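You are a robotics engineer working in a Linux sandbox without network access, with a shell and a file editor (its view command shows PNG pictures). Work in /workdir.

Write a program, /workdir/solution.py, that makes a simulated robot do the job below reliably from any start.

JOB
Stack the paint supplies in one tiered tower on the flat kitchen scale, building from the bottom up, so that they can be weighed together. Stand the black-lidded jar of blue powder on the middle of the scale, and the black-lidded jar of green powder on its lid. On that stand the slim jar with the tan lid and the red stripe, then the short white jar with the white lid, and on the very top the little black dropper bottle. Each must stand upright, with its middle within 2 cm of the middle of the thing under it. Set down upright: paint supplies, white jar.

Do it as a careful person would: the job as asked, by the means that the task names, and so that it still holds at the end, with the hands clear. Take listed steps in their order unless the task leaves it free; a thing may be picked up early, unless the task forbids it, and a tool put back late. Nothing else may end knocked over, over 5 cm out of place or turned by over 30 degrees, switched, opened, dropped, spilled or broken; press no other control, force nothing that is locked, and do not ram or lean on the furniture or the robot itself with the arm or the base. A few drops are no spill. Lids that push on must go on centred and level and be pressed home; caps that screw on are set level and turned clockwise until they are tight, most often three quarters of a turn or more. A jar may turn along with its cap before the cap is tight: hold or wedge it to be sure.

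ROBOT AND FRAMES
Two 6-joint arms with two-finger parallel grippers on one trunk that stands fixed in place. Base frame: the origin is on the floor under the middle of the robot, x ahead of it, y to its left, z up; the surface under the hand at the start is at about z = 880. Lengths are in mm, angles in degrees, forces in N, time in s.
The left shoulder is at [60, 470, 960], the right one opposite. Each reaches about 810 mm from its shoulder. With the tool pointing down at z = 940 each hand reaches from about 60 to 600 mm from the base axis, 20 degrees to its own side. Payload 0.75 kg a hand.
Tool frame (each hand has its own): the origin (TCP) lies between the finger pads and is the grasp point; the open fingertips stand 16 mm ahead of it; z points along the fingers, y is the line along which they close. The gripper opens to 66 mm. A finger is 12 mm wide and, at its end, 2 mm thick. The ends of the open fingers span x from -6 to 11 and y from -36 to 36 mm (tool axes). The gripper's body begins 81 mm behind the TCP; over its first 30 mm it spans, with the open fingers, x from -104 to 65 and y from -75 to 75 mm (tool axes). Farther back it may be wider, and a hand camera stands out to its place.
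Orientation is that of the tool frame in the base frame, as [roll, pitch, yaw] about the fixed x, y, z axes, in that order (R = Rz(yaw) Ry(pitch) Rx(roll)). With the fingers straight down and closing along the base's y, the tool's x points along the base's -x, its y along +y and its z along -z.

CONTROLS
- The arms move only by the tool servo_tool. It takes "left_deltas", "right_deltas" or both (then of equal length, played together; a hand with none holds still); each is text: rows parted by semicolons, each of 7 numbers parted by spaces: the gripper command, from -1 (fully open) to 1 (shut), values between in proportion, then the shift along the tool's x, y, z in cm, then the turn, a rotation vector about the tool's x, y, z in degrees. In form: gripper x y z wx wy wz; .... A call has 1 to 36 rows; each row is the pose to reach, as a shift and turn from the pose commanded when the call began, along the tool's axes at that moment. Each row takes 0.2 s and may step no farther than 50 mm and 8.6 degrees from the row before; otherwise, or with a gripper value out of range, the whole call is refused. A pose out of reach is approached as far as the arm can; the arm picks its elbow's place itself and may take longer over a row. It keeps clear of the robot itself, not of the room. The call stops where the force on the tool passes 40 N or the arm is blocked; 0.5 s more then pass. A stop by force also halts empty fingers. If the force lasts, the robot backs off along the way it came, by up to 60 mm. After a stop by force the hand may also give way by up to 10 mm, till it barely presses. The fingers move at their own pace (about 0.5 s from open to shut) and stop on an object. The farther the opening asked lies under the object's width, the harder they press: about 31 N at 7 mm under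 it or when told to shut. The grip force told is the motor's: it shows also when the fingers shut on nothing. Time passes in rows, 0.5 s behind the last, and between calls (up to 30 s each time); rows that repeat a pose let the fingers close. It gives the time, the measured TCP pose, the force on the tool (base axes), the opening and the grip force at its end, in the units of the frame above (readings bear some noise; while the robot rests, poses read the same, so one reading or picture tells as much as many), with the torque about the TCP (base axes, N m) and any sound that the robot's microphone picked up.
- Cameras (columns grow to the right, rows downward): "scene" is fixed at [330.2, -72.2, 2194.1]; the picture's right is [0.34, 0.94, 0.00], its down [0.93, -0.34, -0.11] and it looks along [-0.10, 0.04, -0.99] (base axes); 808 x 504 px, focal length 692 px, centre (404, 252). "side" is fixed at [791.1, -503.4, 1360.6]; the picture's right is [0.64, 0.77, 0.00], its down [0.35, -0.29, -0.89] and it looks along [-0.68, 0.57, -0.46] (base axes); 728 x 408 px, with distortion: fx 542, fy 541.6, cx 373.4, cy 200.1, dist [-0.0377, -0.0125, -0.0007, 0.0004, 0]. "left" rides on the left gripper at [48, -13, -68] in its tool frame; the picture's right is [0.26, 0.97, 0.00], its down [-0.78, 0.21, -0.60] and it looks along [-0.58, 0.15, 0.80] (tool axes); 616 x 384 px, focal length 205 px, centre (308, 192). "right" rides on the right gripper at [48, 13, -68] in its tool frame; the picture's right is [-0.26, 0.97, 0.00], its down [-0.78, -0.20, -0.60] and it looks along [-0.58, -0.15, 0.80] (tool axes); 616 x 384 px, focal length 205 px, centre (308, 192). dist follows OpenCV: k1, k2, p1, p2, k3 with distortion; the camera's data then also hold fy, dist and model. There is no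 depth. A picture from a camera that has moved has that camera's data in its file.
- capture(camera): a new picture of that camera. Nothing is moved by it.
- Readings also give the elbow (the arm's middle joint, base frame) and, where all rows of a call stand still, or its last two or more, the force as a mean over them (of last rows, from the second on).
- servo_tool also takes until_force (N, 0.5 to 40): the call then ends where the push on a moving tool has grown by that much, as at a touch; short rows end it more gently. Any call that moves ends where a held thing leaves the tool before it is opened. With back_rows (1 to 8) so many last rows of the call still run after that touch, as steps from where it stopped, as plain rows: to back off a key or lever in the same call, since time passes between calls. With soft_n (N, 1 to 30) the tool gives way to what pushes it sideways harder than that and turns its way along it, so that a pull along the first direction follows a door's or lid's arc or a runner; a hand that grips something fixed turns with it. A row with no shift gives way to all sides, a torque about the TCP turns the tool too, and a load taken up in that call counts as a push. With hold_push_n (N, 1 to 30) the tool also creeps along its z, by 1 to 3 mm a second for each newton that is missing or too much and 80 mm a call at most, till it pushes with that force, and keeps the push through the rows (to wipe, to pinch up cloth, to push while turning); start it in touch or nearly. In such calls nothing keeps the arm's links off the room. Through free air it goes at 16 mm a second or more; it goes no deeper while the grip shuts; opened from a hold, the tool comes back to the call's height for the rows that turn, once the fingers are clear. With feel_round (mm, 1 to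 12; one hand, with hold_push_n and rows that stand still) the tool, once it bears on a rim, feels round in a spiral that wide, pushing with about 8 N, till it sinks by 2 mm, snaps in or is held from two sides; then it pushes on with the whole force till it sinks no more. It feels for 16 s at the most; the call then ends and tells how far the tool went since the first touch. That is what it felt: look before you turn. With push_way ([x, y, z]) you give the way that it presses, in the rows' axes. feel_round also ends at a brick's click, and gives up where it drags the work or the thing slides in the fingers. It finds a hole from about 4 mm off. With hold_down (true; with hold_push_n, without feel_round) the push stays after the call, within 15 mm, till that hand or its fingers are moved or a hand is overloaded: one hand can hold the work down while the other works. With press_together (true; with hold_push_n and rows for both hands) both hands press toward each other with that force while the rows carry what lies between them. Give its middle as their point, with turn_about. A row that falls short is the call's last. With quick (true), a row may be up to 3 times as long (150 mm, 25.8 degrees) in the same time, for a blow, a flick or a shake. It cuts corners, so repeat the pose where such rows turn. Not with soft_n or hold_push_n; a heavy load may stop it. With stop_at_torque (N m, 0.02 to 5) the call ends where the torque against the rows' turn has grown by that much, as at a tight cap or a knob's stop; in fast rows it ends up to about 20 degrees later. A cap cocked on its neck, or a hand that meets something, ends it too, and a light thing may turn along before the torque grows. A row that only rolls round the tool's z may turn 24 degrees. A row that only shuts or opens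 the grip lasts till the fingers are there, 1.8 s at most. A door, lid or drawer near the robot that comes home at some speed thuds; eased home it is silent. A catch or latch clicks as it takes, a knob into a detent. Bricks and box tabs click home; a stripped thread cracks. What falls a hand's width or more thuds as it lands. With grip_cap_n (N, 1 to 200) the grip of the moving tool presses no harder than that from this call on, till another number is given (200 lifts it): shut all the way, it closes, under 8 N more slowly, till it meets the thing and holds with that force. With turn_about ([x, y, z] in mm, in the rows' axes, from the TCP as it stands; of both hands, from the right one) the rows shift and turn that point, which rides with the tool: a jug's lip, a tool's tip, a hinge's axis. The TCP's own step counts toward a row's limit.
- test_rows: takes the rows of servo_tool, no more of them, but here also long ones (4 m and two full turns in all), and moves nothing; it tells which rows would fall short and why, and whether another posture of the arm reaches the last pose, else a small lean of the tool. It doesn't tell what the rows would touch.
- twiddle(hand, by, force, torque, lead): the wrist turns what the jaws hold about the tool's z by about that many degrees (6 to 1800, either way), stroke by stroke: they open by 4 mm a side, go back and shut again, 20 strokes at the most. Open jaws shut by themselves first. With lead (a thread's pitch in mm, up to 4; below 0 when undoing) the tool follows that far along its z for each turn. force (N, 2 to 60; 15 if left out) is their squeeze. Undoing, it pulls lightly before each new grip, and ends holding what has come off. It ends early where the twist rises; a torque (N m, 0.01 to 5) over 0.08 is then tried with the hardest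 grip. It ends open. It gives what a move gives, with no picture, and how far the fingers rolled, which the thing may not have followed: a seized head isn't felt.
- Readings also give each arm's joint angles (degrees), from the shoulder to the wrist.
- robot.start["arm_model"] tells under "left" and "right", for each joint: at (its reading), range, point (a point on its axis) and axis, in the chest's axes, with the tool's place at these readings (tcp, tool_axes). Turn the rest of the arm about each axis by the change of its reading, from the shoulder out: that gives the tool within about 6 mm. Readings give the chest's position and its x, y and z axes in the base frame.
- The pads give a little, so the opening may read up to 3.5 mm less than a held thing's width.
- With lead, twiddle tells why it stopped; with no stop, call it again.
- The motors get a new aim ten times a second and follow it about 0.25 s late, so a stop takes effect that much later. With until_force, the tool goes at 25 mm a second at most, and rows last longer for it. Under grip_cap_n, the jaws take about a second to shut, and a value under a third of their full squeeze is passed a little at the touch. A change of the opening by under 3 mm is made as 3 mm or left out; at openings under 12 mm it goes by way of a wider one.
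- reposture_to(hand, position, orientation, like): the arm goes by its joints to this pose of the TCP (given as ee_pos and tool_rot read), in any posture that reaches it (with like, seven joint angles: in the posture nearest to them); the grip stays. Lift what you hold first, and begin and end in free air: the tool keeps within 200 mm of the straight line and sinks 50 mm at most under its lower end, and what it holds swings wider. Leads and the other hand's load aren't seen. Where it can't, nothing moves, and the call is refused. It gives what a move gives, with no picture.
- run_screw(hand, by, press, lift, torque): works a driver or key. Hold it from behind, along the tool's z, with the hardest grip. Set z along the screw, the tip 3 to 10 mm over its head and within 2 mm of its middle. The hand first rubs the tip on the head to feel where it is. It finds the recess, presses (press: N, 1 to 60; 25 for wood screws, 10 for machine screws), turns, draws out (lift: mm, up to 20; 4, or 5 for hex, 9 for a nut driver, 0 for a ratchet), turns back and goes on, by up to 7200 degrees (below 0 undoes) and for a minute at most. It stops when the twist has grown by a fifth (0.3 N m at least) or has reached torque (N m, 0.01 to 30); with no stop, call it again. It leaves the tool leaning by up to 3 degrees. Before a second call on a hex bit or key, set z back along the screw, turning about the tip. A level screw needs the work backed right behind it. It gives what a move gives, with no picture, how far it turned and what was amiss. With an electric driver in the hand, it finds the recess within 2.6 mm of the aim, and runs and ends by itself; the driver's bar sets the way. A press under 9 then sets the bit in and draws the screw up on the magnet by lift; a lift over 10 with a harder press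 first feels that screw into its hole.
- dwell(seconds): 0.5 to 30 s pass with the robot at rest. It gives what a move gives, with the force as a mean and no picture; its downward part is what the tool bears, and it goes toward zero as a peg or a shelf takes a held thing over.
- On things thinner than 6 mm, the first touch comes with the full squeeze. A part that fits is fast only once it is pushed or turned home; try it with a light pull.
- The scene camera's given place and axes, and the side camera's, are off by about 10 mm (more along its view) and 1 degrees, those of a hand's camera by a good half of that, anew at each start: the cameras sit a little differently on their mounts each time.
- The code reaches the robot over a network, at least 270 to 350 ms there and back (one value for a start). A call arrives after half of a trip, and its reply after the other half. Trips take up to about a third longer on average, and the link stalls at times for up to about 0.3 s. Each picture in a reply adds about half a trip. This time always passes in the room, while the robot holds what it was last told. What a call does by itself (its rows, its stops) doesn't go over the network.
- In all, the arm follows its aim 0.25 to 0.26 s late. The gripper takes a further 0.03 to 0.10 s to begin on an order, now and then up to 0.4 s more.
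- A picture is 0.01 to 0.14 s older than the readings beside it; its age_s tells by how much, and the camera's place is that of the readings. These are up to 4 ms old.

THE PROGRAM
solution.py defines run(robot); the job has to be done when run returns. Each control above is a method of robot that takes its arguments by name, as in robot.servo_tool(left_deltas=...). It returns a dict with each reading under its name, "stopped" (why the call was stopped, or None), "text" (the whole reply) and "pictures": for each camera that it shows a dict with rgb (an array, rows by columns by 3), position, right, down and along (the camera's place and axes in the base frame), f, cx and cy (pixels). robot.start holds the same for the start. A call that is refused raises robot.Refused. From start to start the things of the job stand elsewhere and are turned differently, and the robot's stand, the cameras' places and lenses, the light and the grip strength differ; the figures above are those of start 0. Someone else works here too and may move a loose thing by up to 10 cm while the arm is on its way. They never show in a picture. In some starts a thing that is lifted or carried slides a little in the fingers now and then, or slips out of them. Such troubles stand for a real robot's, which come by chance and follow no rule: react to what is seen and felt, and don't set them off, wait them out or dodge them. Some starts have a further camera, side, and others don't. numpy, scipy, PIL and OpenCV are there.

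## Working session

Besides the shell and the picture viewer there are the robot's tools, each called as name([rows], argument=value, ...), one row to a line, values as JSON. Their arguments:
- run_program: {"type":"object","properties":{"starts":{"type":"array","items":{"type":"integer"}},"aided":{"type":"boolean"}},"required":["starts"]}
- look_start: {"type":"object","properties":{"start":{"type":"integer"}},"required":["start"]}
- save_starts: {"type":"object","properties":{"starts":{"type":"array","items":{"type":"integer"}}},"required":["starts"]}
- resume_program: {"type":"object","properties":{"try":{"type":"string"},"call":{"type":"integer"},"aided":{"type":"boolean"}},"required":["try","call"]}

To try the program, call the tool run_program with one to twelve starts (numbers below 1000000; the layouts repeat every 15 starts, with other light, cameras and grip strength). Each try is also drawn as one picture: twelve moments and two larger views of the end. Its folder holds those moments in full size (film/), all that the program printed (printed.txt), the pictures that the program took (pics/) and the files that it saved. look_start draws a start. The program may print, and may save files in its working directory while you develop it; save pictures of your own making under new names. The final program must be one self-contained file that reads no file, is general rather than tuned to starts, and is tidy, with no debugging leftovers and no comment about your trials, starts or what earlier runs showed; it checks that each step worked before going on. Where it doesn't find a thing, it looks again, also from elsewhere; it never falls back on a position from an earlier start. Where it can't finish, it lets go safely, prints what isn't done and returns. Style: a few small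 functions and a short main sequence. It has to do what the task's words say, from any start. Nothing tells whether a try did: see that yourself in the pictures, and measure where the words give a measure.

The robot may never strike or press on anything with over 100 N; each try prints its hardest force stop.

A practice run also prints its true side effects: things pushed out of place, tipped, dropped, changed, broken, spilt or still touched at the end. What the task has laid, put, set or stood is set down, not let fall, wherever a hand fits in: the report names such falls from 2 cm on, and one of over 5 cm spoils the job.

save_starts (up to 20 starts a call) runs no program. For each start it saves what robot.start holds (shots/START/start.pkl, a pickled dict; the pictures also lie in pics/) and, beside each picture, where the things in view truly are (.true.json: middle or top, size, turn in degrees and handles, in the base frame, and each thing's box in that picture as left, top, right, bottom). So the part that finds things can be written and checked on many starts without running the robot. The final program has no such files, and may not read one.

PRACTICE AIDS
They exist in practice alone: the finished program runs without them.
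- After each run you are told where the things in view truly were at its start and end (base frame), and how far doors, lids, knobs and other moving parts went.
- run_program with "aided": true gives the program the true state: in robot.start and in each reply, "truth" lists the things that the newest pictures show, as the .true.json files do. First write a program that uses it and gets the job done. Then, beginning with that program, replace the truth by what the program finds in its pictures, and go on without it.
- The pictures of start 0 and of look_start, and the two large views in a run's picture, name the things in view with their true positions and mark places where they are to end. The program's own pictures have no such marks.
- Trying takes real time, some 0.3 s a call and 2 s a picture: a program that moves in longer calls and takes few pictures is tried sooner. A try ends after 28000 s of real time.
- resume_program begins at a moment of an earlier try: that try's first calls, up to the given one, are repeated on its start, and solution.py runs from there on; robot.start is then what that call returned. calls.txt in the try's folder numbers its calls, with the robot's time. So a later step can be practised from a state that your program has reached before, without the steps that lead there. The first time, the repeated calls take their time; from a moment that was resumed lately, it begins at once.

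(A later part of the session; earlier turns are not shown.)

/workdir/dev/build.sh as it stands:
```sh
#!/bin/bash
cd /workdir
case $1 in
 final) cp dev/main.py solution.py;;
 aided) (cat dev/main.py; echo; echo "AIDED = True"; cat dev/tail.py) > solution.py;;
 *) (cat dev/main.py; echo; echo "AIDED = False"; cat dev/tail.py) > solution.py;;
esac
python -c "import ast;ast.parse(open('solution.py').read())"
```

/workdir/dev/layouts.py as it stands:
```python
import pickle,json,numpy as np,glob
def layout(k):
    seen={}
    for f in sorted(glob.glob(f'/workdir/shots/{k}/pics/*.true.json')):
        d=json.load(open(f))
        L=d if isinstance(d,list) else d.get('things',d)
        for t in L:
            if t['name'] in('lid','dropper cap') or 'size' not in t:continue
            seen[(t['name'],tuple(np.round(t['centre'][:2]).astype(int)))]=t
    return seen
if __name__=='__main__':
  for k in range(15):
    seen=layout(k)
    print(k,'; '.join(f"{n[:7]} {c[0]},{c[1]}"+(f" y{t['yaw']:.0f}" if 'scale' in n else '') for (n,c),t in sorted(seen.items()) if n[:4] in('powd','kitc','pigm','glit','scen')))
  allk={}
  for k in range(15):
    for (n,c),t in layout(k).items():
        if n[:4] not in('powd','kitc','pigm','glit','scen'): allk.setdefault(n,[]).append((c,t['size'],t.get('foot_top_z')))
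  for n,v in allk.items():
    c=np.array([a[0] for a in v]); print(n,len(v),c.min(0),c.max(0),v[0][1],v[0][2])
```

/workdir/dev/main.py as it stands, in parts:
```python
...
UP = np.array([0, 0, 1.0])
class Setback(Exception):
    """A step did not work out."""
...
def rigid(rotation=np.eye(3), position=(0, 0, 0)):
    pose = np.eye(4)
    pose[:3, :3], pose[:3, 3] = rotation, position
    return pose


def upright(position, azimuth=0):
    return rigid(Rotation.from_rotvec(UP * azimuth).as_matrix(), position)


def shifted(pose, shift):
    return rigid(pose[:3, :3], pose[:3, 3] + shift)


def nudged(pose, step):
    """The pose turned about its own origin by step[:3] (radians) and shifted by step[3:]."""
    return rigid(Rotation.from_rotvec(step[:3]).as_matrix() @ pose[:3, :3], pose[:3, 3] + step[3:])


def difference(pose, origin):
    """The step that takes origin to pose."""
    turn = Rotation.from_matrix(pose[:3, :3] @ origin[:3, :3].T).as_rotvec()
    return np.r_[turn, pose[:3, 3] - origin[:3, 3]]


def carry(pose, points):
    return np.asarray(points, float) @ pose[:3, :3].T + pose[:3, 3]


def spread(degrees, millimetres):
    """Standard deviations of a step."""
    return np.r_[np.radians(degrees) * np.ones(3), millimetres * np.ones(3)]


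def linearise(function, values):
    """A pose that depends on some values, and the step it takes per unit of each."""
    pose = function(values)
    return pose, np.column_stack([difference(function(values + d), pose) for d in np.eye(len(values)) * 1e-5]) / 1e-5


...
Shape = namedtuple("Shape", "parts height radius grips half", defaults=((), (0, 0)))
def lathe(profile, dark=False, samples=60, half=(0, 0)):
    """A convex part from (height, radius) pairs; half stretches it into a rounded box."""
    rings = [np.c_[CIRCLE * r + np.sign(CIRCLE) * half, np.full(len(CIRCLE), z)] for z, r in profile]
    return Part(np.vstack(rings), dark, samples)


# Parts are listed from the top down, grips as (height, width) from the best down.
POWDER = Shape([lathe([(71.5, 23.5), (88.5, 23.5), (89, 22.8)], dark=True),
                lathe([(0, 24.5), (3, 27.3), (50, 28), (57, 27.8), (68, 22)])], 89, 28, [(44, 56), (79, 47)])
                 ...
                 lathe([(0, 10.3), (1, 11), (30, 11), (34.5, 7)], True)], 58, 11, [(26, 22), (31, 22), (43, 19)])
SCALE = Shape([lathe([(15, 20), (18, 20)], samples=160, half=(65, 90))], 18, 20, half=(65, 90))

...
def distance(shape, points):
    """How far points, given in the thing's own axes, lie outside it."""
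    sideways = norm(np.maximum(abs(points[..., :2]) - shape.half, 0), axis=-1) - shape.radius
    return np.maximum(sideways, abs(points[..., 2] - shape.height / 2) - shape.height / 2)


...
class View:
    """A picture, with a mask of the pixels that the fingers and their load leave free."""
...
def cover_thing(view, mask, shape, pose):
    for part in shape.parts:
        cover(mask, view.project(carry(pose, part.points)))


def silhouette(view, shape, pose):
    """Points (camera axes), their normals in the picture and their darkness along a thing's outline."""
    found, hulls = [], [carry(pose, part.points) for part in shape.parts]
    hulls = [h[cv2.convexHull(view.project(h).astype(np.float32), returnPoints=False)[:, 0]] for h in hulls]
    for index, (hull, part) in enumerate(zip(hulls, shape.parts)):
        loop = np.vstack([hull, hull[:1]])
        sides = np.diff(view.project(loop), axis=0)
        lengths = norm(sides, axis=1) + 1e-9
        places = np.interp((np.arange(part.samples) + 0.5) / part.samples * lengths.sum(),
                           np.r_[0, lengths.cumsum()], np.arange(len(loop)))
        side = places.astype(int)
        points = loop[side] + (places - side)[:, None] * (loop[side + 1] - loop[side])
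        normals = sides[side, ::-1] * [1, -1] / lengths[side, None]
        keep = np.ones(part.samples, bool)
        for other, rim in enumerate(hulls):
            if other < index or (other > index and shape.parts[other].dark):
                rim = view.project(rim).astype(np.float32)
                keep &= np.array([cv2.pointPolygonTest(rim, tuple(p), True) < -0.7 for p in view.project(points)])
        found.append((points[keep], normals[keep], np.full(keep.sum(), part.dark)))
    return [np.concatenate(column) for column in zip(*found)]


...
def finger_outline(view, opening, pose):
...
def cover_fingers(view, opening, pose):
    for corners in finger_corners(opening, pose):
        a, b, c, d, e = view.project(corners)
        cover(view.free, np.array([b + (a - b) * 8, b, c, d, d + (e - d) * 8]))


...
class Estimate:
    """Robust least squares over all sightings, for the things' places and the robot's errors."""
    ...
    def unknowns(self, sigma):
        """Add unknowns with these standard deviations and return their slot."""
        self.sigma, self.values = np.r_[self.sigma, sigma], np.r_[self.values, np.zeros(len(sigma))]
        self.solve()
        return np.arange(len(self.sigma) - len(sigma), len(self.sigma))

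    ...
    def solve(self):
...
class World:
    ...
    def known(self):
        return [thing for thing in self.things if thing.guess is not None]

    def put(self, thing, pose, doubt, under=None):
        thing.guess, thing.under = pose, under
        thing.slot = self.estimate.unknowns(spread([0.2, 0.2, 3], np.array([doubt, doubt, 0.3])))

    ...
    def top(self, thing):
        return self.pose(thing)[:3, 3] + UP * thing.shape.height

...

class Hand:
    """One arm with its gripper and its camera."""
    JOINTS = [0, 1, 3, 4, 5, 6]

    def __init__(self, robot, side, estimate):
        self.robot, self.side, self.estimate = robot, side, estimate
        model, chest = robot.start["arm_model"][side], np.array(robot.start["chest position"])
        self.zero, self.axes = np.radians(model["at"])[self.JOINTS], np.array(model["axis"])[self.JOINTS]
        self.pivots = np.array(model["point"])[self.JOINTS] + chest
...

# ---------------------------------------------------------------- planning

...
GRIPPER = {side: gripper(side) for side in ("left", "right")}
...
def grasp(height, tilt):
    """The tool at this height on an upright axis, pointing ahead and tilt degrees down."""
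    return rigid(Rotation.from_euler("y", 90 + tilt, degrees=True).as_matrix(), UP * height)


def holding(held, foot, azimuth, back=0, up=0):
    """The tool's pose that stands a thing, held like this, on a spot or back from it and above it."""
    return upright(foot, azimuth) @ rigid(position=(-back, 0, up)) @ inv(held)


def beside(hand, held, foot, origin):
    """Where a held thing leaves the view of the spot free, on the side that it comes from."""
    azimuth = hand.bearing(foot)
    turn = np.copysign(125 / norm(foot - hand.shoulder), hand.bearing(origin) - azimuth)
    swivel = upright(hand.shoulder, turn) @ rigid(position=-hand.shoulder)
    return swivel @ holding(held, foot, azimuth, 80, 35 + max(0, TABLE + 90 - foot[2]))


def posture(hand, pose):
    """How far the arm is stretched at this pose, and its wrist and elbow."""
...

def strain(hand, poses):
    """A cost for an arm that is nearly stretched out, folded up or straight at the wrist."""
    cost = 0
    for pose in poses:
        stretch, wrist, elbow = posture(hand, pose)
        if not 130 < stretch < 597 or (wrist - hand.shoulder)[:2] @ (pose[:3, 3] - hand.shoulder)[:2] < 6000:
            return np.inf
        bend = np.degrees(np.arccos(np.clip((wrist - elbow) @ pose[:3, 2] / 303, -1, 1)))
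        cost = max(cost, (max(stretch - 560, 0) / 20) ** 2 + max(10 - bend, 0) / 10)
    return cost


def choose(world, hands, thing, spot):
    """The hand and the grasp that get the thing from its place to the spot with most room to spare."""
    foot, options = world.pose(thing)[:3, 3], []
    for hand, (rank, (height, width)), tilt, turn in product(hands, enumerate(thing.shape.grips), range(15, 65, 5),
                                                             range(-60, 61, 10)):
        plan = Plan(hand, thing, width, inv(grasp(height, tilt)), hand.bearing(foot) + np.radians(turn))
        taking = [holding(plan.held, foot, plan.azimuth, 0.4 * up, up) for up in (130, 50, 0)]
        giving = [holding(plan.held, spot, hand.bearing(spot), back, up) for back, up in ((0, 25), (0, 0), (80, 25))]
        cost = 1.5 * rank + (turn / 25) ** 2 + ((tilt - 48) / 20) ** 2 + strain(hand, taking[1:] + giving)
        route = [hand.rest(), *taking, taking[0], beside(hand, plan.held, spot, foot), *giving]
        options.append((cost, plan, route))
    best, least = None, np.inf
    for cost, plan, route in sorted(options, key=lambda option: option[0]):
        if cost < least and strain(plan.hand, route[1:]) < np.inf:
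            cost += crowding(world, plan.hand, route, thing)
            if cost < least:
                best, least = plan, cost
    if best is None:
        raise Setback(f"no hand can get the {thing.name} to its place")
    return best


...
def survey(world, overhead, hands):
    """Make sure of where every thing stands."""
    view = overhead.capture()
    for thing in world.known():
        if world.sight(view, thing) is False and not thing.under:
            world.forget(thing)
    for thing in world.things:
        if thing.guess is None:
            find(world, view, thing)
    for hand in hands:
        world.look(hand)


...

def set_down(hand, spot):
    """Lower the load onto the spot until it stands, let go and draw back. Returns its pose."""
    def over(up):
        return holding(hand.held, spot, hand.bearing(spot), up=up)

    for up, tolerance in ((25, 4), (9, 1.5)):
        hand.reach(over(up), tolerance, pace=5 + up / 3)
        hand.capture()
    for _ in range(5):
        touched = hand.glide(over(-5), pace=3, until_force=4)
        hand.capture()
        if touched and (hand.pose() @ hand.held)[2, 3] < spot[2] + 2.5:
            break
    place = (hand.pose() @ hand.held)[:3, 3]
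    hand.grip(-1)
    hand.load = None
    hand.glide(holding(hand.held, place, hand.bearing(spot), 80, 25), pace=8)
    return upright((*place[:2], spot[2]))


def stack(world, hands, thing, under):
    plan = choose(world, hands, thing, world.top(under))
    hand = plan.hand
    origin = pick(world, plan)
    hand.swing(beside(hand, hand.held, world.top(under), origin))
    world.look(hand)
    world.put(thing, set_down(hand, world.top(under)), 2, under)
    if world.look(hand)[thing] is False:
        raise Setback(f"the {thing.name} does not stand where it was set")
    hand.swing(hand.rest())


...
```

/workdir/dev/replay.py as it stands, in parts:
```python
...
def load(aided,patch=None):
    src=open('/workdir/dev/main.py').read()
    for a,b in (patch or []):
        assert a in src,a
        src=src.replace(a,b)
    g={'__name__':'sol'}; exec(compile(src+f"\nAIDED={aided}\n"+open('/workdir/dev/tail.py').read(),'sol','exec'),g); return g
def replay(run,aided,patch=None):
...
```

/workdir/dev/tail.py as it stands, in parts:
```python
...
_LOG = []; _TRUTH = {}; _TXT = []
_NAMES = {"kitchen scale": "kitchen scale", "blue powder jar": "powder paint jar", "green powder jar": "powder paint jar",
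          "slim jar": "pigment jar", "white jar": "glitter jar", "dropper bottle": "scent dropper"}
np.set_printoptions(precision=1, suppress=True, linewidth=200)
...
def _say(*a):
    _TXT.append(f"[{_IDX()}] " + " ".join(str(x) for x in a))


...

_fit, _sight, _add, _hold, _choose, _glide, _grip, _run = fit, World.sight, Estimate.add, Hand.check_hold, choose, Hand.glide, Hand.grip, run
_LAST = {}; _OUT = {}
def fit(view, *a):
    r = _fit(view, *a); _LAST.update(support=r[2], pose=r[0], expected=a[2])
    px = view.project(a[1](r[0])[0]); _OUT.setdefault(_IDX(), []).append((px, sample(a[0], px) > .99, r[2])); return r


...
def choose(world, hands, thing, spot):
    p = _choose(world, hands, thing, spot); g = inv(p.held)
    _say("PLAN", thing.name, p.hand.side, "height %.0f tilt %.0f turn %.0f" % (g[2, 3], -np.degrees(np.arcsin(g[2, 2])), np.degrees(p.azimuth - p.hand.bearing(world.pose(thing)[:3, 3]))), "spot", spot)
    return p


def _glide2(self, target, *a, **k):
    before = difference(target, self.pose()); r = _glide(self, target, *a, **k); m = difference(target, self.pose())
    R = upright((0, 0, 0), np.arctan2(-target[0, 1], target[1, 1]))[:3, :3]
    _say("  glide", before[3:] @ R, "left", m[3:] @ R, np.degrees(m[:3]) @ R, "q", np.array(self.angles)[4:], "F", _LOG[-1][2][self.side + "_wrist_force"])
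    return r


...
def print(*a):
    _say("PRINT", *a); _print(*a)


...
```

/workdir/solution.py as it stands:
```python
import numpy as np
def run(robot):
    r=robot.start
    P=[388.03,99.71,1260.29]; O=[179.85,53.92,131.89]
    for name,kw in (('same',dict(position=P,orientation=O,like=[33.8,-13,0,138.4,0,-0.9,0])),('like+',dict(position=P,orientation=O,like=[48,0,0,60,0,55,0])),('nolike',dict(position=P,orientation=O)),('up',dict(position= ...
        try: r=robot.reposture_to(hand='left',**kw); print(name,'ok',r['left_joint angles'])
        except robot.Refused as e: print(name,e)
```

View /workdir/dev/m1.png

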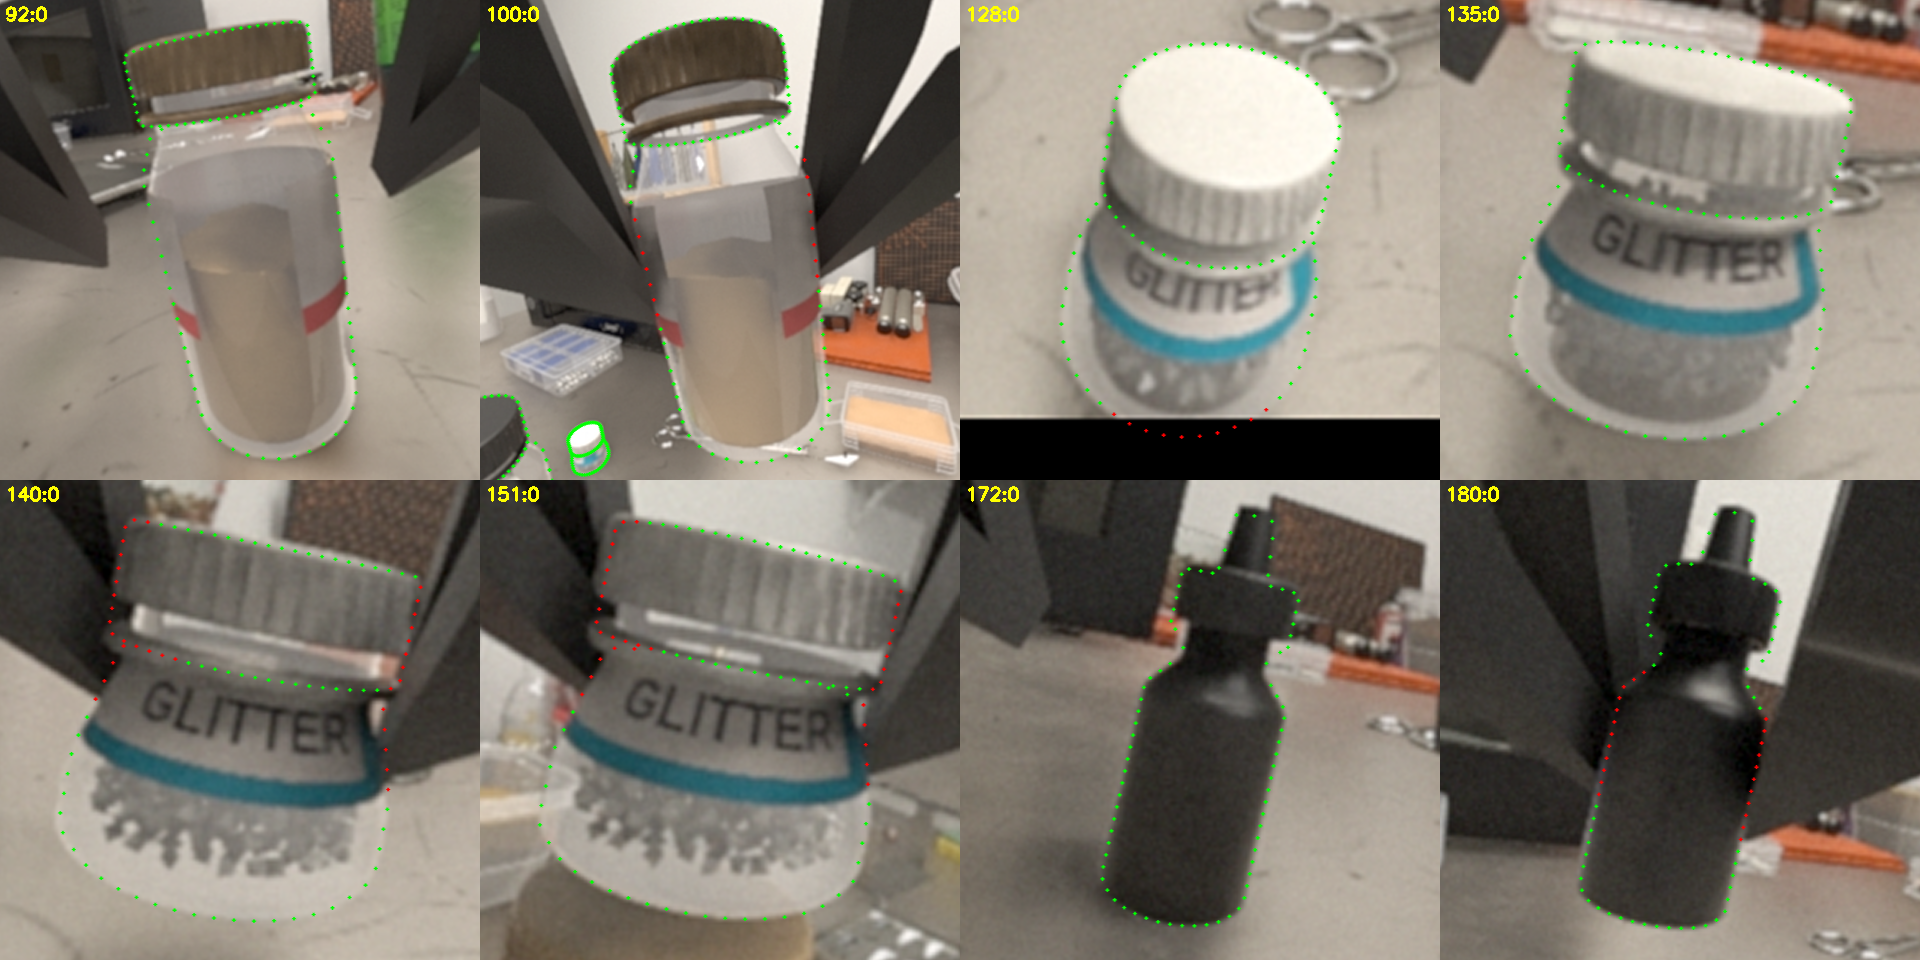

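```bash
cd /workdir; python - <<'E'
s=open('dev/main.py').read()
a=s.index("POWDER = Shape("); b=s.index("SCALE = Shape(")
s=s[:a]+'''POWDER = Shape([lathe([(71.5, 23.4), (88.7, 23.5), (89.3, 22.8)], dark=True),
                lathe([(30, 28), (54, 28), (60, 26.3), (68, 21.5)], samples=50),
                lathe([(3.5, 25.3), (5, 25.8), (31, 25.8)], samples=50)], 89, 28, [(44, 56), (79, 47)])
PIGMENT = Shape([lathe([(73, 18), (85.6, 18), (86.2, 17.4)]),
                 lathe([(28, 20), (58, 20), (71, 15)], samples=50),
                 lathe([(3, 17.5), (4.5, 18), (29, 18)], samples=50)], 86, 20, [(46, 40), (78, 36)])
GLITTER = Shape([lathe([(24.5, 17.6), (36.5, 17.6), (37, 17)]),
                 lathe([(0, 18), (2, 19.5), (6, 19.5), (12, 18.4), (22, 15.8)], samples=50)],
                37, 19.5, [(26, 35), (31, 35)])
DROPPER = Shape([lathe([(49, 4), (58.5, 2.8)], True, 12), lathe([(40, 8.8), (49, 8.8)], True, 30),
                 lathe([(34, 6.3), (40, 6.3)], True, 8),
                 lathe([(0, 10.2), (1, 10.9), (30, 10.9), (34.5, 7)], True)], 58, 11, [(26, 22), (31, 22), (43, 19)])
'''+s[b:]
s=s.replace("if other < index or (other > index and shape.parts[other].dark):","if other != index and (index > 0 or shape.parts[other].dark):")
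a=s.index("class Hand:"); b=s.index("# ---------------------------------------------------------------- planning")
s=s[:a]+'''class Arm:
    """Steers one arm by its joints, making up for their offsets, sag and friction."""
    JOINTS = [0, 1, 3, 4, 5, 6]
    FRICTION = np.radians([0.1, 0.6, 0.5, 0.15, 0.3, 0.15])

    def __init__(self, robot, side, estimate):
        self.robot, self.side, self.estimate, self.squeeze = robot, side, estimate, -1
        model, chest = robot.start["arm_model"][side], np.array(robot.start["chest position"])
        self.zero, self.axes = np.radians(model["at"])[self.JOINTS], np.array(model["axis"])[self.JOINTS]
        self.pivots = np.array(model["point"])[self.JOINTS] + chest
        self.home = rigid(Rotation.from_matrix(np.transpose(model["tool_axes"])).as_matrix(), model["tcp"] + chest)
        self.shoulder = self.pivots[1]
        # The unknowns are the tool's offset, each joint's offset, and how far three joints sag.
        self.slot = estimate.unknowns(np.r_[spread(0.5, 2), np.radians([0.7, 1, 1.2, 2.5, 2, 2.5, 0.7, 0.7, 0.7])])
        self.note(robot.start)
        self.aim, self.sense = self.joints, np.zeros(6)

    def forward(self, joints):
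        """The tool's pose at these joint angles, and its step per radian of each."""
        pose, axes, pivots = np.eye(4), [], []
        turns = Rotation.from_rotvec(self.axes * (joints - self.zero)[:, None]).as_matrix()
        for axis, pivot, turn in zip(self.axes, self.pivots, turns):
            axes.append(pose[:3, :3] @ axis)
            pivots.append(carry(pose, pivot))
            pose = pose @ rigid(turn, pivot - turn @ pivot)
        pose = pose @ self.home
        return pose, np.c_[axes, np.cross(axes, pose[:3, 3] - pivots)].T

    def inverse(self, target, start):
        """Joint angles for a pose; a nearly straight wrist is not rolled far for little gain."""
        joints, weight, damping = start, np.repeat([150, 1], 3), np.diag([1, 1, 1, 100, 1, 1])
        for _ in range(30):
            pose, slope = self.forward(joints)
            slope, miss = weight[:, None] * slope, weight * difference(target, pose)
            step = np.linalg.solve(slope.T @ slope + damping, slope.T @ miss + damping @ (start - joints))
            joints = joints + step / max(1, abs(step).max() / 0.3)
            if abs(step).max() < 1e-3:
                break
        return joints

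    def note(self, reply):
        turn = Rotation.from_euler("xyz", reply[f"{self.side}_tool_rot"], degrees=True).as_matrix()
        self.joints = self.inverse(rigid(turn, reply[f"{self.side}_ee_pos"]),
                                   np.radians(reply[f"{self.side}_joint angles"])[self.JOINTS])
        self.opening = reply[f"{self.side}_opening"]

    def errors(self):
        return self.estimate.values[self.slot]

    def bent(self, errors):
        """The joints' true angles."""
        lever = self.forward(self.joints)[1][5] / 300
        return self.joints + errors[6:12] + lever * np.r_[0, errors[12:14], 0, errors[14], 0]

    def pose(self, errors=None):
        """The tool's true pose."""
        errors = self.errors() if errors is None else errors
        return self.forward(self.bent(errors))[0] @ nudged(np.eye(4), errors[:6])

    def joints_for(self, target, start):
        return self.inverse(target @ inv(nudged(np.eye(4), self.errors()[:6])), start)

    def drive(self, path):
        """Follow a path of joint changes, leading each joint by its friction."""
        path = np.vstack([np.zeros(6), path])
        senses = np.clip(np.diff(path, axis=0) / np.radians(0.04), -1, 1)
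        aims = self.aim + path[1:] + self.FRICTION * (senses - self.sense)
        origin = inv(self.forward(self.aim)[0])
        steps = [difference(origin @ self.forward(aim)[0], np.eye(4)) for aim in aims]
        rows = [np.r_[self.squeeze, step[3:] / 10, np.degrees(step[:3])] for step in steps]
        text = ";".join(" ".join(f"{value:.4f}" for value in row) for row in rows)
        reply = self.robot.servo_tool(**{f"{self.side}_deltas": text})
        self.note(reply)
        self.aim, self.sense = aims[-1], senses[-1]
        if reply["stopped"] or "out of reach" in reply["text"]:
            self.aim, self.sense = self.joints, np.zeros(6)
            raise Setback(f"the {self.side} arm was held up")

    def swing(self, target):
        """Go by the joints through free air, with the wrist as little rolled as can be."""
        start = self.bent(self.errors())
        change = self.joints_for(target, self.joints_for(target, start * [1, 1, 1, 0, 1, 0])) - start
        count = min(int(np.degrees(abs(change).max()) / 3) + 6, 36)
        self.drive(np.outer(np.sin(np.arange(1, count + 1) / count * np.pi / 2) ** 2, change))

    def glide(self, target, pace=15):
        """Go in a straight line, by about pace mm a row."""
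        pose, path = self.pose(), [self.bent(self.errors())]
        step = difference(target, pose)
        count = min(int(max(norm(step[3:]) / pace, np.degrees(norm(step[:3])) / 3)) + 1, 36)
        for share in np.arange(1, count + 1) / count:
            path.append(self.joints_for(nudged(pose, share * step), path[-1]))
        self.drive(np.array(path[1:]) - path[0])

    def reach(self, target, tolerance, pace=15):
        for _ in range(4):
            self.glide(target, pace)
            miss = difference(target, self.pose())
            if norm(miss[3:]) < tolerance and np.degrees(norm(miss[:3])) < 1.5 * tolerance:
                return
        if norm(miss[3:]) > tolerance + 4:
            raise Setback(f"the {self.side} hand did not get to its place")

    def grip(self, squeeze):
        self.squeeze = squeeze
        self.drive(np.zeros((3, 6)))

    def bearing(self, point):
        return np.arctan2(point[1] - self.shoulder[1], point[0] - self.shoulder[0])

    def rest(self, turn=0):
        """A pose over the arm's own base, from which its camera overlooks the table."""
        azimuth = np.radians(turn - 48 * np.sign(self.shoulder[1]))
        return upright(self.shoulder, azimuth) @ rigid(position=(175, 0, 0)) @ grasp(150, 54)

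    def reset(self):
        """Go to rest by an absolute command, after which the commanded angles are known exactly."""
        pose, before = self.rest(), self.joints
        self.note(self.robot.reposture_to(
            hand=self.side, position=pose[:3, 3].tolist(), like=[*np.degrees(before[:2]), 0, 120, 0, 70, 0],
            orientation=Rotation.from_matrix(pose[:3, :3]).as_euler("xyz", degrees=True).tolist()))
        self.aim = self.inverse(pose, self.joints)
        self.sense = np.clip(np.degrees(self.joints - before), -1, 1)


class Hand(Arm):
    """An arm with its camera and what it holds."""

    def __init__(self, robot, side, estimate):
        super().__init__(robot, side, estimate)
        self.load = self.held = None
        view = View(robot.start["pictures"][side])
        self.told_mount = inv(view.told) @ self.forward(self.joints)[0]
        self.mount = fit(view, view.free, lambda pose: finger_outline(view, self.opening, pose), self.told_mount,
                         np.diag(spread(0.35, 6) ** 2))[0]

    def capture(self):
        view = View(self.robot.capture(camera=self.side)["pictures"][self.side])
        self.joints = self.inverse(view.told @ self.told_mount, self.joints)
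        view.slot, view.range, view.place = self.slot, 650, lambda errors: self.pose(errors) @ inv(self.mount)
        cover_fingers(view, self.opening, self.mount)
        if self.load:
            self.check_hold(view)
            cover_thing(view, view.free, self.load.shape, self.mount @ self.held)
        return view

    def check_hold(self, view):
        """Make sure that the load is still between the fingers, and follow it if it slides."""
        shape = self.load.shape
        if self.opening < shape.radius:
            name, self.load = self.load.name, None
            raise Setback(f"the {name} is not in the hand")
        expected, slope = linearise(lambda v: self.mount @ nudged(np.eye(4), v) @ self.held, np.zeros(6))
        covariance = slope @ np.diag(spread([1, 4, 1], np.array([4, 0.7, 4])) ** 2) @ slope.T
        pose, _, support = fit(view, view.free, lambda p: silhouette(view, shape, p), expected, covariance)
        if support > 0.3:
            self.held = inv(self.mount) @ pose

    def foot(self):
        return (self.pose() @ self.held)[:3, 3]


'''+s[b:]
a=s.index("def set_down("); b=s.index("def stack(")
s=s[:a]+'''def set_down(hand, spot):
    """Lower the load onto the spot until it sinks no more, let go and draw back. Returns its pose."""
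    for up, tolerance in ((22, 4), (5, 1.5)):
        hand.reach(holding(hand.held, spot, hand.bearing(spot), up=up), tolerance, pace=4 + up / 2)
        hand.capture()
    stalls = 0
    for _ in range(8):
        height = hand.foot()[2]
        hand.glide(shifted(hand.pose(), -2.5 * UP), pace=1.3)
        stalls += height - hand.foot()[2] < 1
        if stalls and hand.foot()[2] < spot[2] + 1.5 * stalls:
            break
    hand.capture()
    place = hand.foot()
    hand.grip(-1)
    hand.load = None
    hand.glide(holding(hand.held, place, hand.bearing(spot), 80, 25), pace=8)
    return upright((*place[:2], spot[2]))


'''+s[b:]
s=s.replace("""    for hand in hands:
        hand.swing(hand.rest())
    for thing, under""","""    for hand in hands:
        hand.reset()
    for thing, under""")
open('dev/main.py','w').write(s)
t=open('dev/tail.py').read()
t=t.replace("np.array(self.angles)[4:]","np.degrees(self.joints)[3:]")
t=t.replace("World.sight, Estimate.add,","""_swing = Hand.swing


def _swing2(self, target):
    _swing(self, target); m = difference(target, self.pose()); _say("  swing left", m[3:], np.degrees(m[:3]), "q", np.degrees(self.joints))


Hand.swing = _swing2
World.sight, Estimate.add,""")
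open('dev/tail.py','w').write(t)
E
cat > dev/plantest.py <<'E'
import sys,pickle,time; sys.path.insert(0,'/workdir/dev')
from main import *
from layouts import layout
class R: pass
r=R(); r.start=pickle.load(open('/workdir/shots/0/start.pkl','rb'))
for k in range(15):
    w=World(); hands=[Hand(r,s,w.estimate) for s in('left','right')]
    L=layout(k); g=lambda n:[t for (m,c),t in L.items() if m==n]
    pw=sorted(g('powder paint jar'),key=lambda t:-t['centre'][1])
    for th,t in zip(w.things,pw+g('pigment jar')+g('glitter jar')+g('scent dropper')+g('kitchen scale')):
        w.put(th,upright(t['centre'][:2]+[880],np.radians(t['yaw'])),1)
    out=[];t0=time.time(); M=dict(dip=0,step=0,turn=0,err=0,j46=0,gap=999)
    def drive(self,path):
        P=[self.forward(self.joints+d)[0] for d in np.vstack([np.zeros(6),path])]; z=np.array([p[2,3] for p in P])
        M['dip']=max(M['dip'],min(z[0],z[-1])-z.min()); D=np.array([difference(b,a) for a,b in zip(P,P[1:])])
        M['step']=max(M['step'],norm(D[:,3:],axis=1).max()); M['turn']=max(M['turn'],np.degrees(norm(D[:,:3],axis=1).max()))
        pts=np.vstack([carry(p,GRIPPER[self.side]) for p in P])
        if len(path)>7:
          for o in w.known():
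            if o is not th: M['gap']=min(M['gap'],distance(o.shape,carry(inv(w.pose(o)),pts)).min())
        self.joints=self.joints+path[-1]; M['j46']=max(M['j46'],np.degrees(abs(self.joints[[3,5]]).max()))
    Hand.drive=drive
    for h in hands: h.joints=h.inverse(h.rest(),h.joints*[1,1,1,0,1,0])
    for th,un in zip(w.supplies,[w.scale]+w.supplies):
        try:
            spot=w.top(un); p=choose(w,hands,th,spot); G=inv(p.held); h=p.hand; foot=w.pose(th)[:3,3]
            out.append('%s h%.0f a%.0f t%.0f'%(h.side[0],G[2,3],-np.degrees(np.arcsin(G[2,2])),np.degrees(p.azimuth-h.bearing(foot))))
            over=lambda up:holding(p.held,foot,p.azimuth,.4*up,up)
            for f,T in ((h.swing,over(130)),(h.glide,over(0)),(h.glide,over(130)),(h.swing,beside(h,p.held,spot,foot)),(h.glide,holding(p.held,spot,h.bearing(spot),0,22)),(h.glide,holding(p.held,spot,h.bearing(spot))),(h.glide,holding(p.held,spot,h.bearing(spot),80,25)),(h.swing,h.rest())):
                f(T); d=difference(T,h.pose()); M['err']=max(M['err'],norm(d[3:]),np.degrees(norm(d[:3])))
        except Setback as e: out.append('NONE')
        w.put(th,upright(w.top(un)),1,un)
    print(k,' | '.join(out),{a:round(float(b),1) for a,b in M.items()})
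E
python dev/plantest.py
```

```text
0 l h44 a50 t0 | r h44 a55 t10 | r h46 a50 t0 | l h26 a40 t10 | l h26 a35 t0 {'dip': 0.0, 'step': 23.7, 'turn': 2.0, 'err': 0.3, 'j46': 89.6, 'gap': 11.9}
1 l h44 a45 t0 | l h44 a45 t-30 | l h46 a50 t0 | l h26 a40 t-10 | l h26 a35 t0 {'dip': 0.0, 'step': 24.4, 'turn': 2.4, 'err': 0.4, 'j46': 114.9, 'gap': 13.8}
2 l h44 a45 t10 | l h44 a55 t10 | r h46 a40 t10 | l h26 a45 t-10 | l h26 a40 t-10 {'dip': 0.0, 'step': 22.9, 'turn': 2.5, 'err': 0.5, 'j46': 133.5, 'gap': 16.1}
3 l h44 a50 t0 | l h44 a60 t0 | l h46 a50 t0 | l h26 a45 t-10 | l h26 a40 t-10 {'dip': 0.0, 'step': 23.3, 'turn': 2.2, 'err': 0.4, 'j46': 133.5, 'gap': 18.8}
4 l h44 a50 t0 | r h44 a50 t0 | r h46 a50 t0 | l h26 a35 t0 | l h43 a25 t0 {'dip': 0.0, 'step': 25.6, 'turn': 2.9, 'err': 0.0, 'j46': 0.1, 'gap': 10.3}
5 l h44 a50 t0 | r h79 a60 t0 | r h46 a50 t0 | l h26 a45 t0 | l h26 a35 t-10 {'dip': 0.0, 'step': 23.3, 'turn': 2.1, 'err': 0.1, 'j46': 151.5, 'gap': 18.9}
6 l h44 a50 t0 | r h44 a55 t10 | r h46 a50 t0 | l h26 a35 t-10 | l h26 a35 t0 {'dip': 0.0, 'step': 24.3, 'turn': 1.8, 'err': 0.2, 'j46': 137.6, 'gap': 10.0}
7 l h44 a50 t0 | r h79 a55 t0 | r h46 a45 t10 | l h26 a35 t-10 | l h43 a25 t0 {'dip': 0.0, 'step': 25.3, 'turn': 2.0, 'err': 0.4, 'j46': 104.3, 'gap': 10.5}
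8 l h44 a50 t0 | r h44 a50 t0 | r h46 a50 t0 | l h26 a35 t-10 | l h26 a35 t-10 {'dip': 0.0, 'step': 23.4, 'turn': 2.1, 'err': 0.2, 'j46': 151.5, 'gap': 10.0}
9 l h44 a50 t0 | r h44 a55 t0 | r h46 a50 t0 | l h26 a35 t0 | l h43 a25 t0 {'dip': 0.0, 'step': 25.2, 'turn': 1.8, 'err': 0.0, 'j46': 0.1, 'gap': 10.3}
10 l h44 a50 t0 | r h79 a45 t20 | r h46 a50 t0 | l h26 a45 t-10 | l h26 a40 t-10 {'dip': 0.2, 'step': 22.5, 'turn': 2.8, 'err': 0.4, 'j46': 133.5, 'gap': 14.3}
11 l h44 a50 t0 | r h44 a55 t-10 | r h46 a40 t10 | l h26 a45 t-10 | l h26 a40 t-10 {'dip': 0.0, 'step': 22.9, 'turn': 3.0, 'err': 0.5, 'j46': 133.5, 'gap': 20.5}
12 l h44 a50 t0 | r h79 a50 t20 | r h46 a40 t10 | l h26 a40 t-10 | l h26 a35 t-10 {'dip': 0.0, 'step': 23.7, 'turn': 3.1, 'err': 0.4, 'j46': 150.1, 'gap': 14.6}
13 l h44 a50 t0 | r h79 a50 t-10 | r h46 a50 t0 | l h26 a35 t-10 | l h26 a35 t0 {'dip': 0.0, 'step': 23.5, 'turn': 1.8, 'err': 0.2, 'j46': 137.6, 'gap': 10.0}
14 l h44 a50 t0 | r h44 a50 t0 | r h46 a50 t0 | l h26 a35 t0 | l h43 a20 t0 {'dip': 0.0, 'step': 26.0, 'turn': 2.1, 'err': 0.0, 'j46': 0.2, 'gap': 10.3}
```

```bash
cd /workdir; python - <<'E'
s=open('dev/main.py').read()
a=s.index("def strain("); b=s.index("def choose(")
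s=s[:a]+'''def strain(hand, poses):
    """A cost for an arm that is nearly stretched out; infinite out of reach or too near the shoulder."""
    cost = 0
    for pose in poses:
        stretch, wrist, _ = posture(hand, pose)
        if not 130 < stretch < 597 or (wrist - hand.shoulder)[:2] @ (pose[:3, 3] - hand.shoulder)[:2] < 6000:
            return np.inf
        cost = max(cost, (max(stretch - 560, 0) / 20) ** 2)
    return cost


'''+s[b:]
s=s.replace("""        cost = 1.5 * rank + (turn / 25) ** 2 + ((tilt - 48) / 20) ** 2 + strain(hand, taking[1:] + giving)
""","""        cost = 1.5 * rank + abs(turn) / 20 + ((tilt - 48) / 20) ** 2 + norm(foot - hand.shoulder) / 80
        cost += strain(hand, taking[1:] + giving)
""")
open('dev/main.py','w').write(s)
E
python dev/plantest.py | cut -c1-175; dev/build.sh aided
```

```text
0 l h44 a45 t0 | r h44 a55 t10 | r h46 a50 t0 | l h26 a40 t0 | l h26 a35 t0 {'dip': 0.0, 'step': 23.7, 'turn': 1.5, 'err': 0.0, 'j46': 32.3, 'gap': 13.8}
1 l h44 a45 t0 | r h79 a55 t-10 | r h46 a45 t0 | l h26 a40 t0 | l h26 a35 t0 {'dip': 0.0, 'step': 23.5, 'turn': 2.1, 'err': 0.0, 'j46': 25.7, 'gap': 10.9}
2 l h44 a45 t0 | r h44 a55 t0 | r h46 a40 t0 | l h26 a45 t0 | l h26 a40 t0 {'dip': 0.0, 'step': 22.9, 'turn': 2.1, 'err': 0.0, 'j46': 0.1, 'gap': 12.0}
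3 l h44 a50 t0 | r h79 a50 t0 | r h46 a40 t0 | l h26 a45 t0 | l h26 a40 t0 {'dip': 0.0, 'step': 22.9, 'turn': 2.1, 'err': 0.0, 'j46': 0.1, 'gap': 16.2}
4 l h44 a50 t0 | r h44 a50 t0 | r h46 a50 t0 | l h26 a35 t0 | l h43 a25 t0 {'dip': 0.0, 'step': 25.6, 'turn': 2.9, 'err': 0.0, 'j46': 0.1, 'gap': 10.3}
5 l h44 a50 t0 | r h79 a60 t0 | r h46 a50 t0 | l h26 a40 t0 | l h26 a35 t0 {'dip': 0.0, 'step': 23.3, 'turn': 1.7, 'err': 0.0, 'j46': 0.1, 'gap': 13.8}
6 l h44 a45 t0 | r h44 a55 t10 | r h46 a45 t0 | l h26 a40 t0 | l h26 a35 t0 {'dip': 0.0, 'step': 24.2, 'turn': 1.7, 'err': 0.0, 'j46': 25.9, 'gap': 13.8}
7 l h44 a50 t0 | r h79 a55 t0 | r h46 a45 t0 | l h26 a35 t-10 | l h43 a25 t0 {'dip': 0.0, 'step': 25.3, 'turn': 2.0, 'err': 0.3, 'j46': 104.3, 'gap': 10.5}
8 l h44 a45 t0 | r h44 a45 t0 | r h46 a50 t0 | l h26 a40 t0 | l h26 a35 t0 {'dip': 0.0, 'step': 23.4, 'turn': 1.9, 'err': 0.0, 'j46': 0.1, 'gap': 13.8}
9 l h44 a50 t0 | r h44 a55 t0 | r h46 a50 t0 | l h26 a35 t0 | l h43 a25 t0 {'dip': 0.0, 'step': 25.2, 'turn': 1.8, 'err': 0.0, 'j46': 0.1, 'gap': 10.3}
10 l h44 a45 t0 | r h44 a45 t40 | r h46 a45 t0 | l h26 a50 t0 | l h26 a40 t0 {'dip': 14.1, 'step': 22.8, 'turn': 3.0, 'err': 0.0, 'j46': 97.8, 'gap': 15.8}
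11 l h44 a45 t0 | r h44 a55 t-10 | r h46 a40 t0 | l h26 a45 t0 | l h26 a40 t0 {'dip': 0.0, 'step': 22.9, 'turn': 3.1, 'err': 0.0, 'j46': 26.2, 'gap': 16.2}
12 l h44 a45 t0 | r h79 a50 t20 | r h46 a40 t0 | l h26 a40 t-10 | l h26 a35 t0 {'dip': 0.0, 'step': 23.7, 'turn': 2.9, 'err': 0.4, 'j46': 97.5, 'gap': 14.6}
13 l h44 a45 t0 | r h79 a60 t0 | r h46 a50 t0 | l h26 a40 t0 | l h26 a35 t0 {'dip': 0.0, 'step': 23.5, 'turn': 1.7, 'err': 0.0, 'j46': 0.1, 'gap': 13.8}
14 l h44 a50 t0 | r h44 a50 t0 | r h46 a50 t0 | l h26 a35 t0 | l h43 a20 t0 {'dip': 0.0, 'step': 26.0, 'turn': 2.1, 'err': 0.0, 'j46': 0.2, 'gap': 10.3}
```

run_program(starts=[0,14], aided=true)

```text
start 0: the program crashed; ended at 0 s after 0 calls; force stops 0; side effects: none; picture: runs/009_start0/film.png
truly, at the start (base frame, mm): powder paint jar middle [292.0, 265.0, 923.0], turned 95.0 degrees; kitchen scale middle [343.0, -24.0, 889.0], turned -105.0 degrees; powder paint jar middle [397.0, -263.0, 923.0], turned -108.0 degrees; lid middle [292.0, 265.0, 962.0], turned 95.0 degrees; pigment jar middle [271.0, -280.0, 921.0], turned 112.0 degrees; lid middle [397.0, -263.0, 962.0], turned -108.0 degrees; glitter jar middle [460.0, 120.0, 897.0], turned -90.0 degrees; lid middle [271.0, -280.0, 962.0], turned 112.0 degrees; scent dropper middle [400.0, 230.0, 902.0], turned -90.0 degrees; lid middle [460.0, 120.0, 913.0], turned -90.0 degrees; kitchen scale tare button middle [246.0, -55.0, 899.0], slid to -0.0 (shut 0.0, open 2.0); dropper cap middle [400.0, 230.0, 928.0], turned -90.0 degrees; gas valve knob middle [610.0, -282.0, 1076.0], turned to 90.0 degrees (shut 0.0, open 180.0); igniter button middle [612.0, -319.0, 1096.0], slid to -0.0 (shut 0.0, open 5.0); gas torch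 middle [619.0, -312.0, 1109.0], turned -75.0 degrees; jig middle [582.0, -114.0, 889.0], turned -76.0 degrees
truly, at the end (base frame, mm): powder paint jar middle [292.0, 265.0, 923.0], turned 95.0 degrees; kitchen scale middle [343.0, -24.0, 889.0], turned -105.0 degrees; powder paint jar middle [397.0, -263.0, 923.0], turned -108.0 degrees; lid middle [292.0, 265.0, 962.0], turned 95.0 degrees; pigment jar middle [271.0, -280.0, 921.0], turned 112.0 degrees; lid middle [397.0, -263.0, 962.0], turned -108.0 degrees; glitter jar middle [460.0, 120.0, 897.0], turned -90.0 degrees; lid middle [271.0, -280.0, 962.0], turned 112.0 degrees; scent dropper middle [400.0, 230.0, 902.0], turned -90.0 degrees; lid middle [460.0, 120.0, 913.0], turned -90.0 degrees; kitchen scale tare button middle [246.0, -55.0, 899.0], slid to -0.0 (shut 0.0, open 2.0); dropper cap middle [400.0, 230.0, 928.0], turned -90.0 degrees; gas valve knob middle [610.0, -282.0, 1076.0], turned to 90.0 degrees (shut 0.0, open 180.0); igniter button middle [612.0, -319.0, 1096.0], slid to -0.0 (shut 0.0, open 5.0); gas torch middle [619.0, -312.0, 1109.0], turned -75.0 degrees; jig middle [582.0, -114.0, 889.0], turned -76.0 degrees
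truly, parts that move: kitchen scale tare button slides from 0 (shut) to 2 (open) mm: -0 at the start, -0 to -0 on the way, -0 at the end; gas valve knob turns from 0 (shut) to 180 (open) degrees: 90 at the start, 90 to 90 on the way, 90 at the end; igniter button slides from 0 (shut) to 5 (open) mm: -0 at the start, -0 to -0 on the way, -0 at the end
Traceback (most recent call last):
  File "solution.py", line 772, in <module>
    _fit, _sight, _add, _hold, _choose, _glide, _grip, _run = fit, _swing = Hand.swing
    ^^^^^^^^^^^^^^^^^^^^^^^^^^^^^^^^^^^^^^^^^^^^^^^^^^^^^^^
TypeError: cannot unpack non-iterable function object

start 14: the program crashed; ended at 0 s after 0 calls; force stops 0; side effects: none; picture: runs/009_start14/film.png
truly, at the start (base frame, mm): powder paint jar middle [242.0, 108.0, 923.0], turned -144.0 degrees; kitchen scale middle [403.0, -61.0, 889.0], turned 178.0 degrees; powder paint jar middle [416.0, -238.0, 923.0], turned 53.0 degrees; lid middle [242.0, 108.0, 962.0], turned -145.0 degrees; pigment jar middle [262.0, -183.0, 921.0], turned 45.0 degrees; lid middle [416.0, -238.0, 962.0], turned 53.0 degrees; glitter jar middle [460.0, 120.0, 897.0], turned -90.0 degrees; lid middle [262.0, -183.0, 962.0], turned 46.0 degrees; scent dropper middle [400.0, 230.0, 902.0], turned -90.0 degrees; lid middle [460.0, 120.0, 913.0], turned -90.0 degrees; kitchen scale tare button middle [351.0, 27.0, 899.0], slid to -0.0 (shut 0.0, open 2.0); dropper cap middle [400.0, 230.0, 928.0], turned -90.0 degrees; gas valve knob middle [611.0, -282.0, 1076.0], turned to 90.0 degrees (shut 0.0, open 180.0); igniter button middle [612.0, -319.0, 1096.0], slid to -0.0 (shut 0.0, open 5.0); gas torch middle [619.0, -312.0, 1109.0], turned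 -75.0 degrees; jig middle [582.0, -114.0, 889.0], turned -76.0 degrees
truly, at the end (base frame, mm): powder paint jar middle [242.0, 108.0, 923.0], turned -144.0 degrees; kitchen scale middle [403.0, -61.0, 889.0], turned 178.0 degrees; powder paint jar middle [416.0, -238.0, 923.0], turned 53.0 degrees; lid middle [242.0, 108.0, 962.0], turned -145.0 degrees; pigment jar middle [262.0, -183.0, 921.0], turned 45.0 degrees; lid middle [416.0, -238.0, 962.0], turned 53.0 degrees; glitter jar middle [460.0, 120.0, 897.0], turned -90.0 degrees; lid middle [262.0, -183.0, 962.0], turned 46.0 degrees; scent dropper middle [400.0, 230.0, 902.0], turned -90.0 degrees; lid middle [460.0, 120.0, 913.0], turned -90.0 degrees; kitchen scale tare button middle [351.0, 27.0, 899.0], slid to -0.0 (shut 0.0, open 2.0); dropper cap middle [400.0, 230.0, 928.0], turned -90.0 degrees; gas valve knob middle [611.0, -282.0, 1076.0], turned to 90.0 degrees (shut 0.0, open 180.0); igniter button middle [612.0, -319.0, 1096.0], slid to -0.0 (shut 0.0, open 5.0); gas torch middle [619.0, -312.0, 1109.0], turned -75.0 degrees; jig middle [582.0, -114.0, 889.0], turned -76.0 degrees
truly, parts that move: kitchen scale tare button slides from 0 (shut) to 2 (open) mm: -0 at the start, -0 to -0 on the way, -0 at the end; gas valve knob turns from 0 (shut) to 180 (open) degrees: 90 at the start, 90 to 90 on the way, 90 at the end; igniter button slides from 0 (shut) to 5 (open) mm: -0 at the start, -0 to -0 on the way, -0 at the end
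Traceback (most recent call last):
  File "solution.py", line 772, in <module>
    _fit, _sight, _add, _hold, _choose, _glide, _grip, _run = fit, _swing = Hand.swing
    ^^^^^^^^^^^^^^^^^^^^^^^^^^^^^^^^^^^^^^^^^^^^^^^^^^^^^^^
TypeError: cannot unpack non-iterable function object
```

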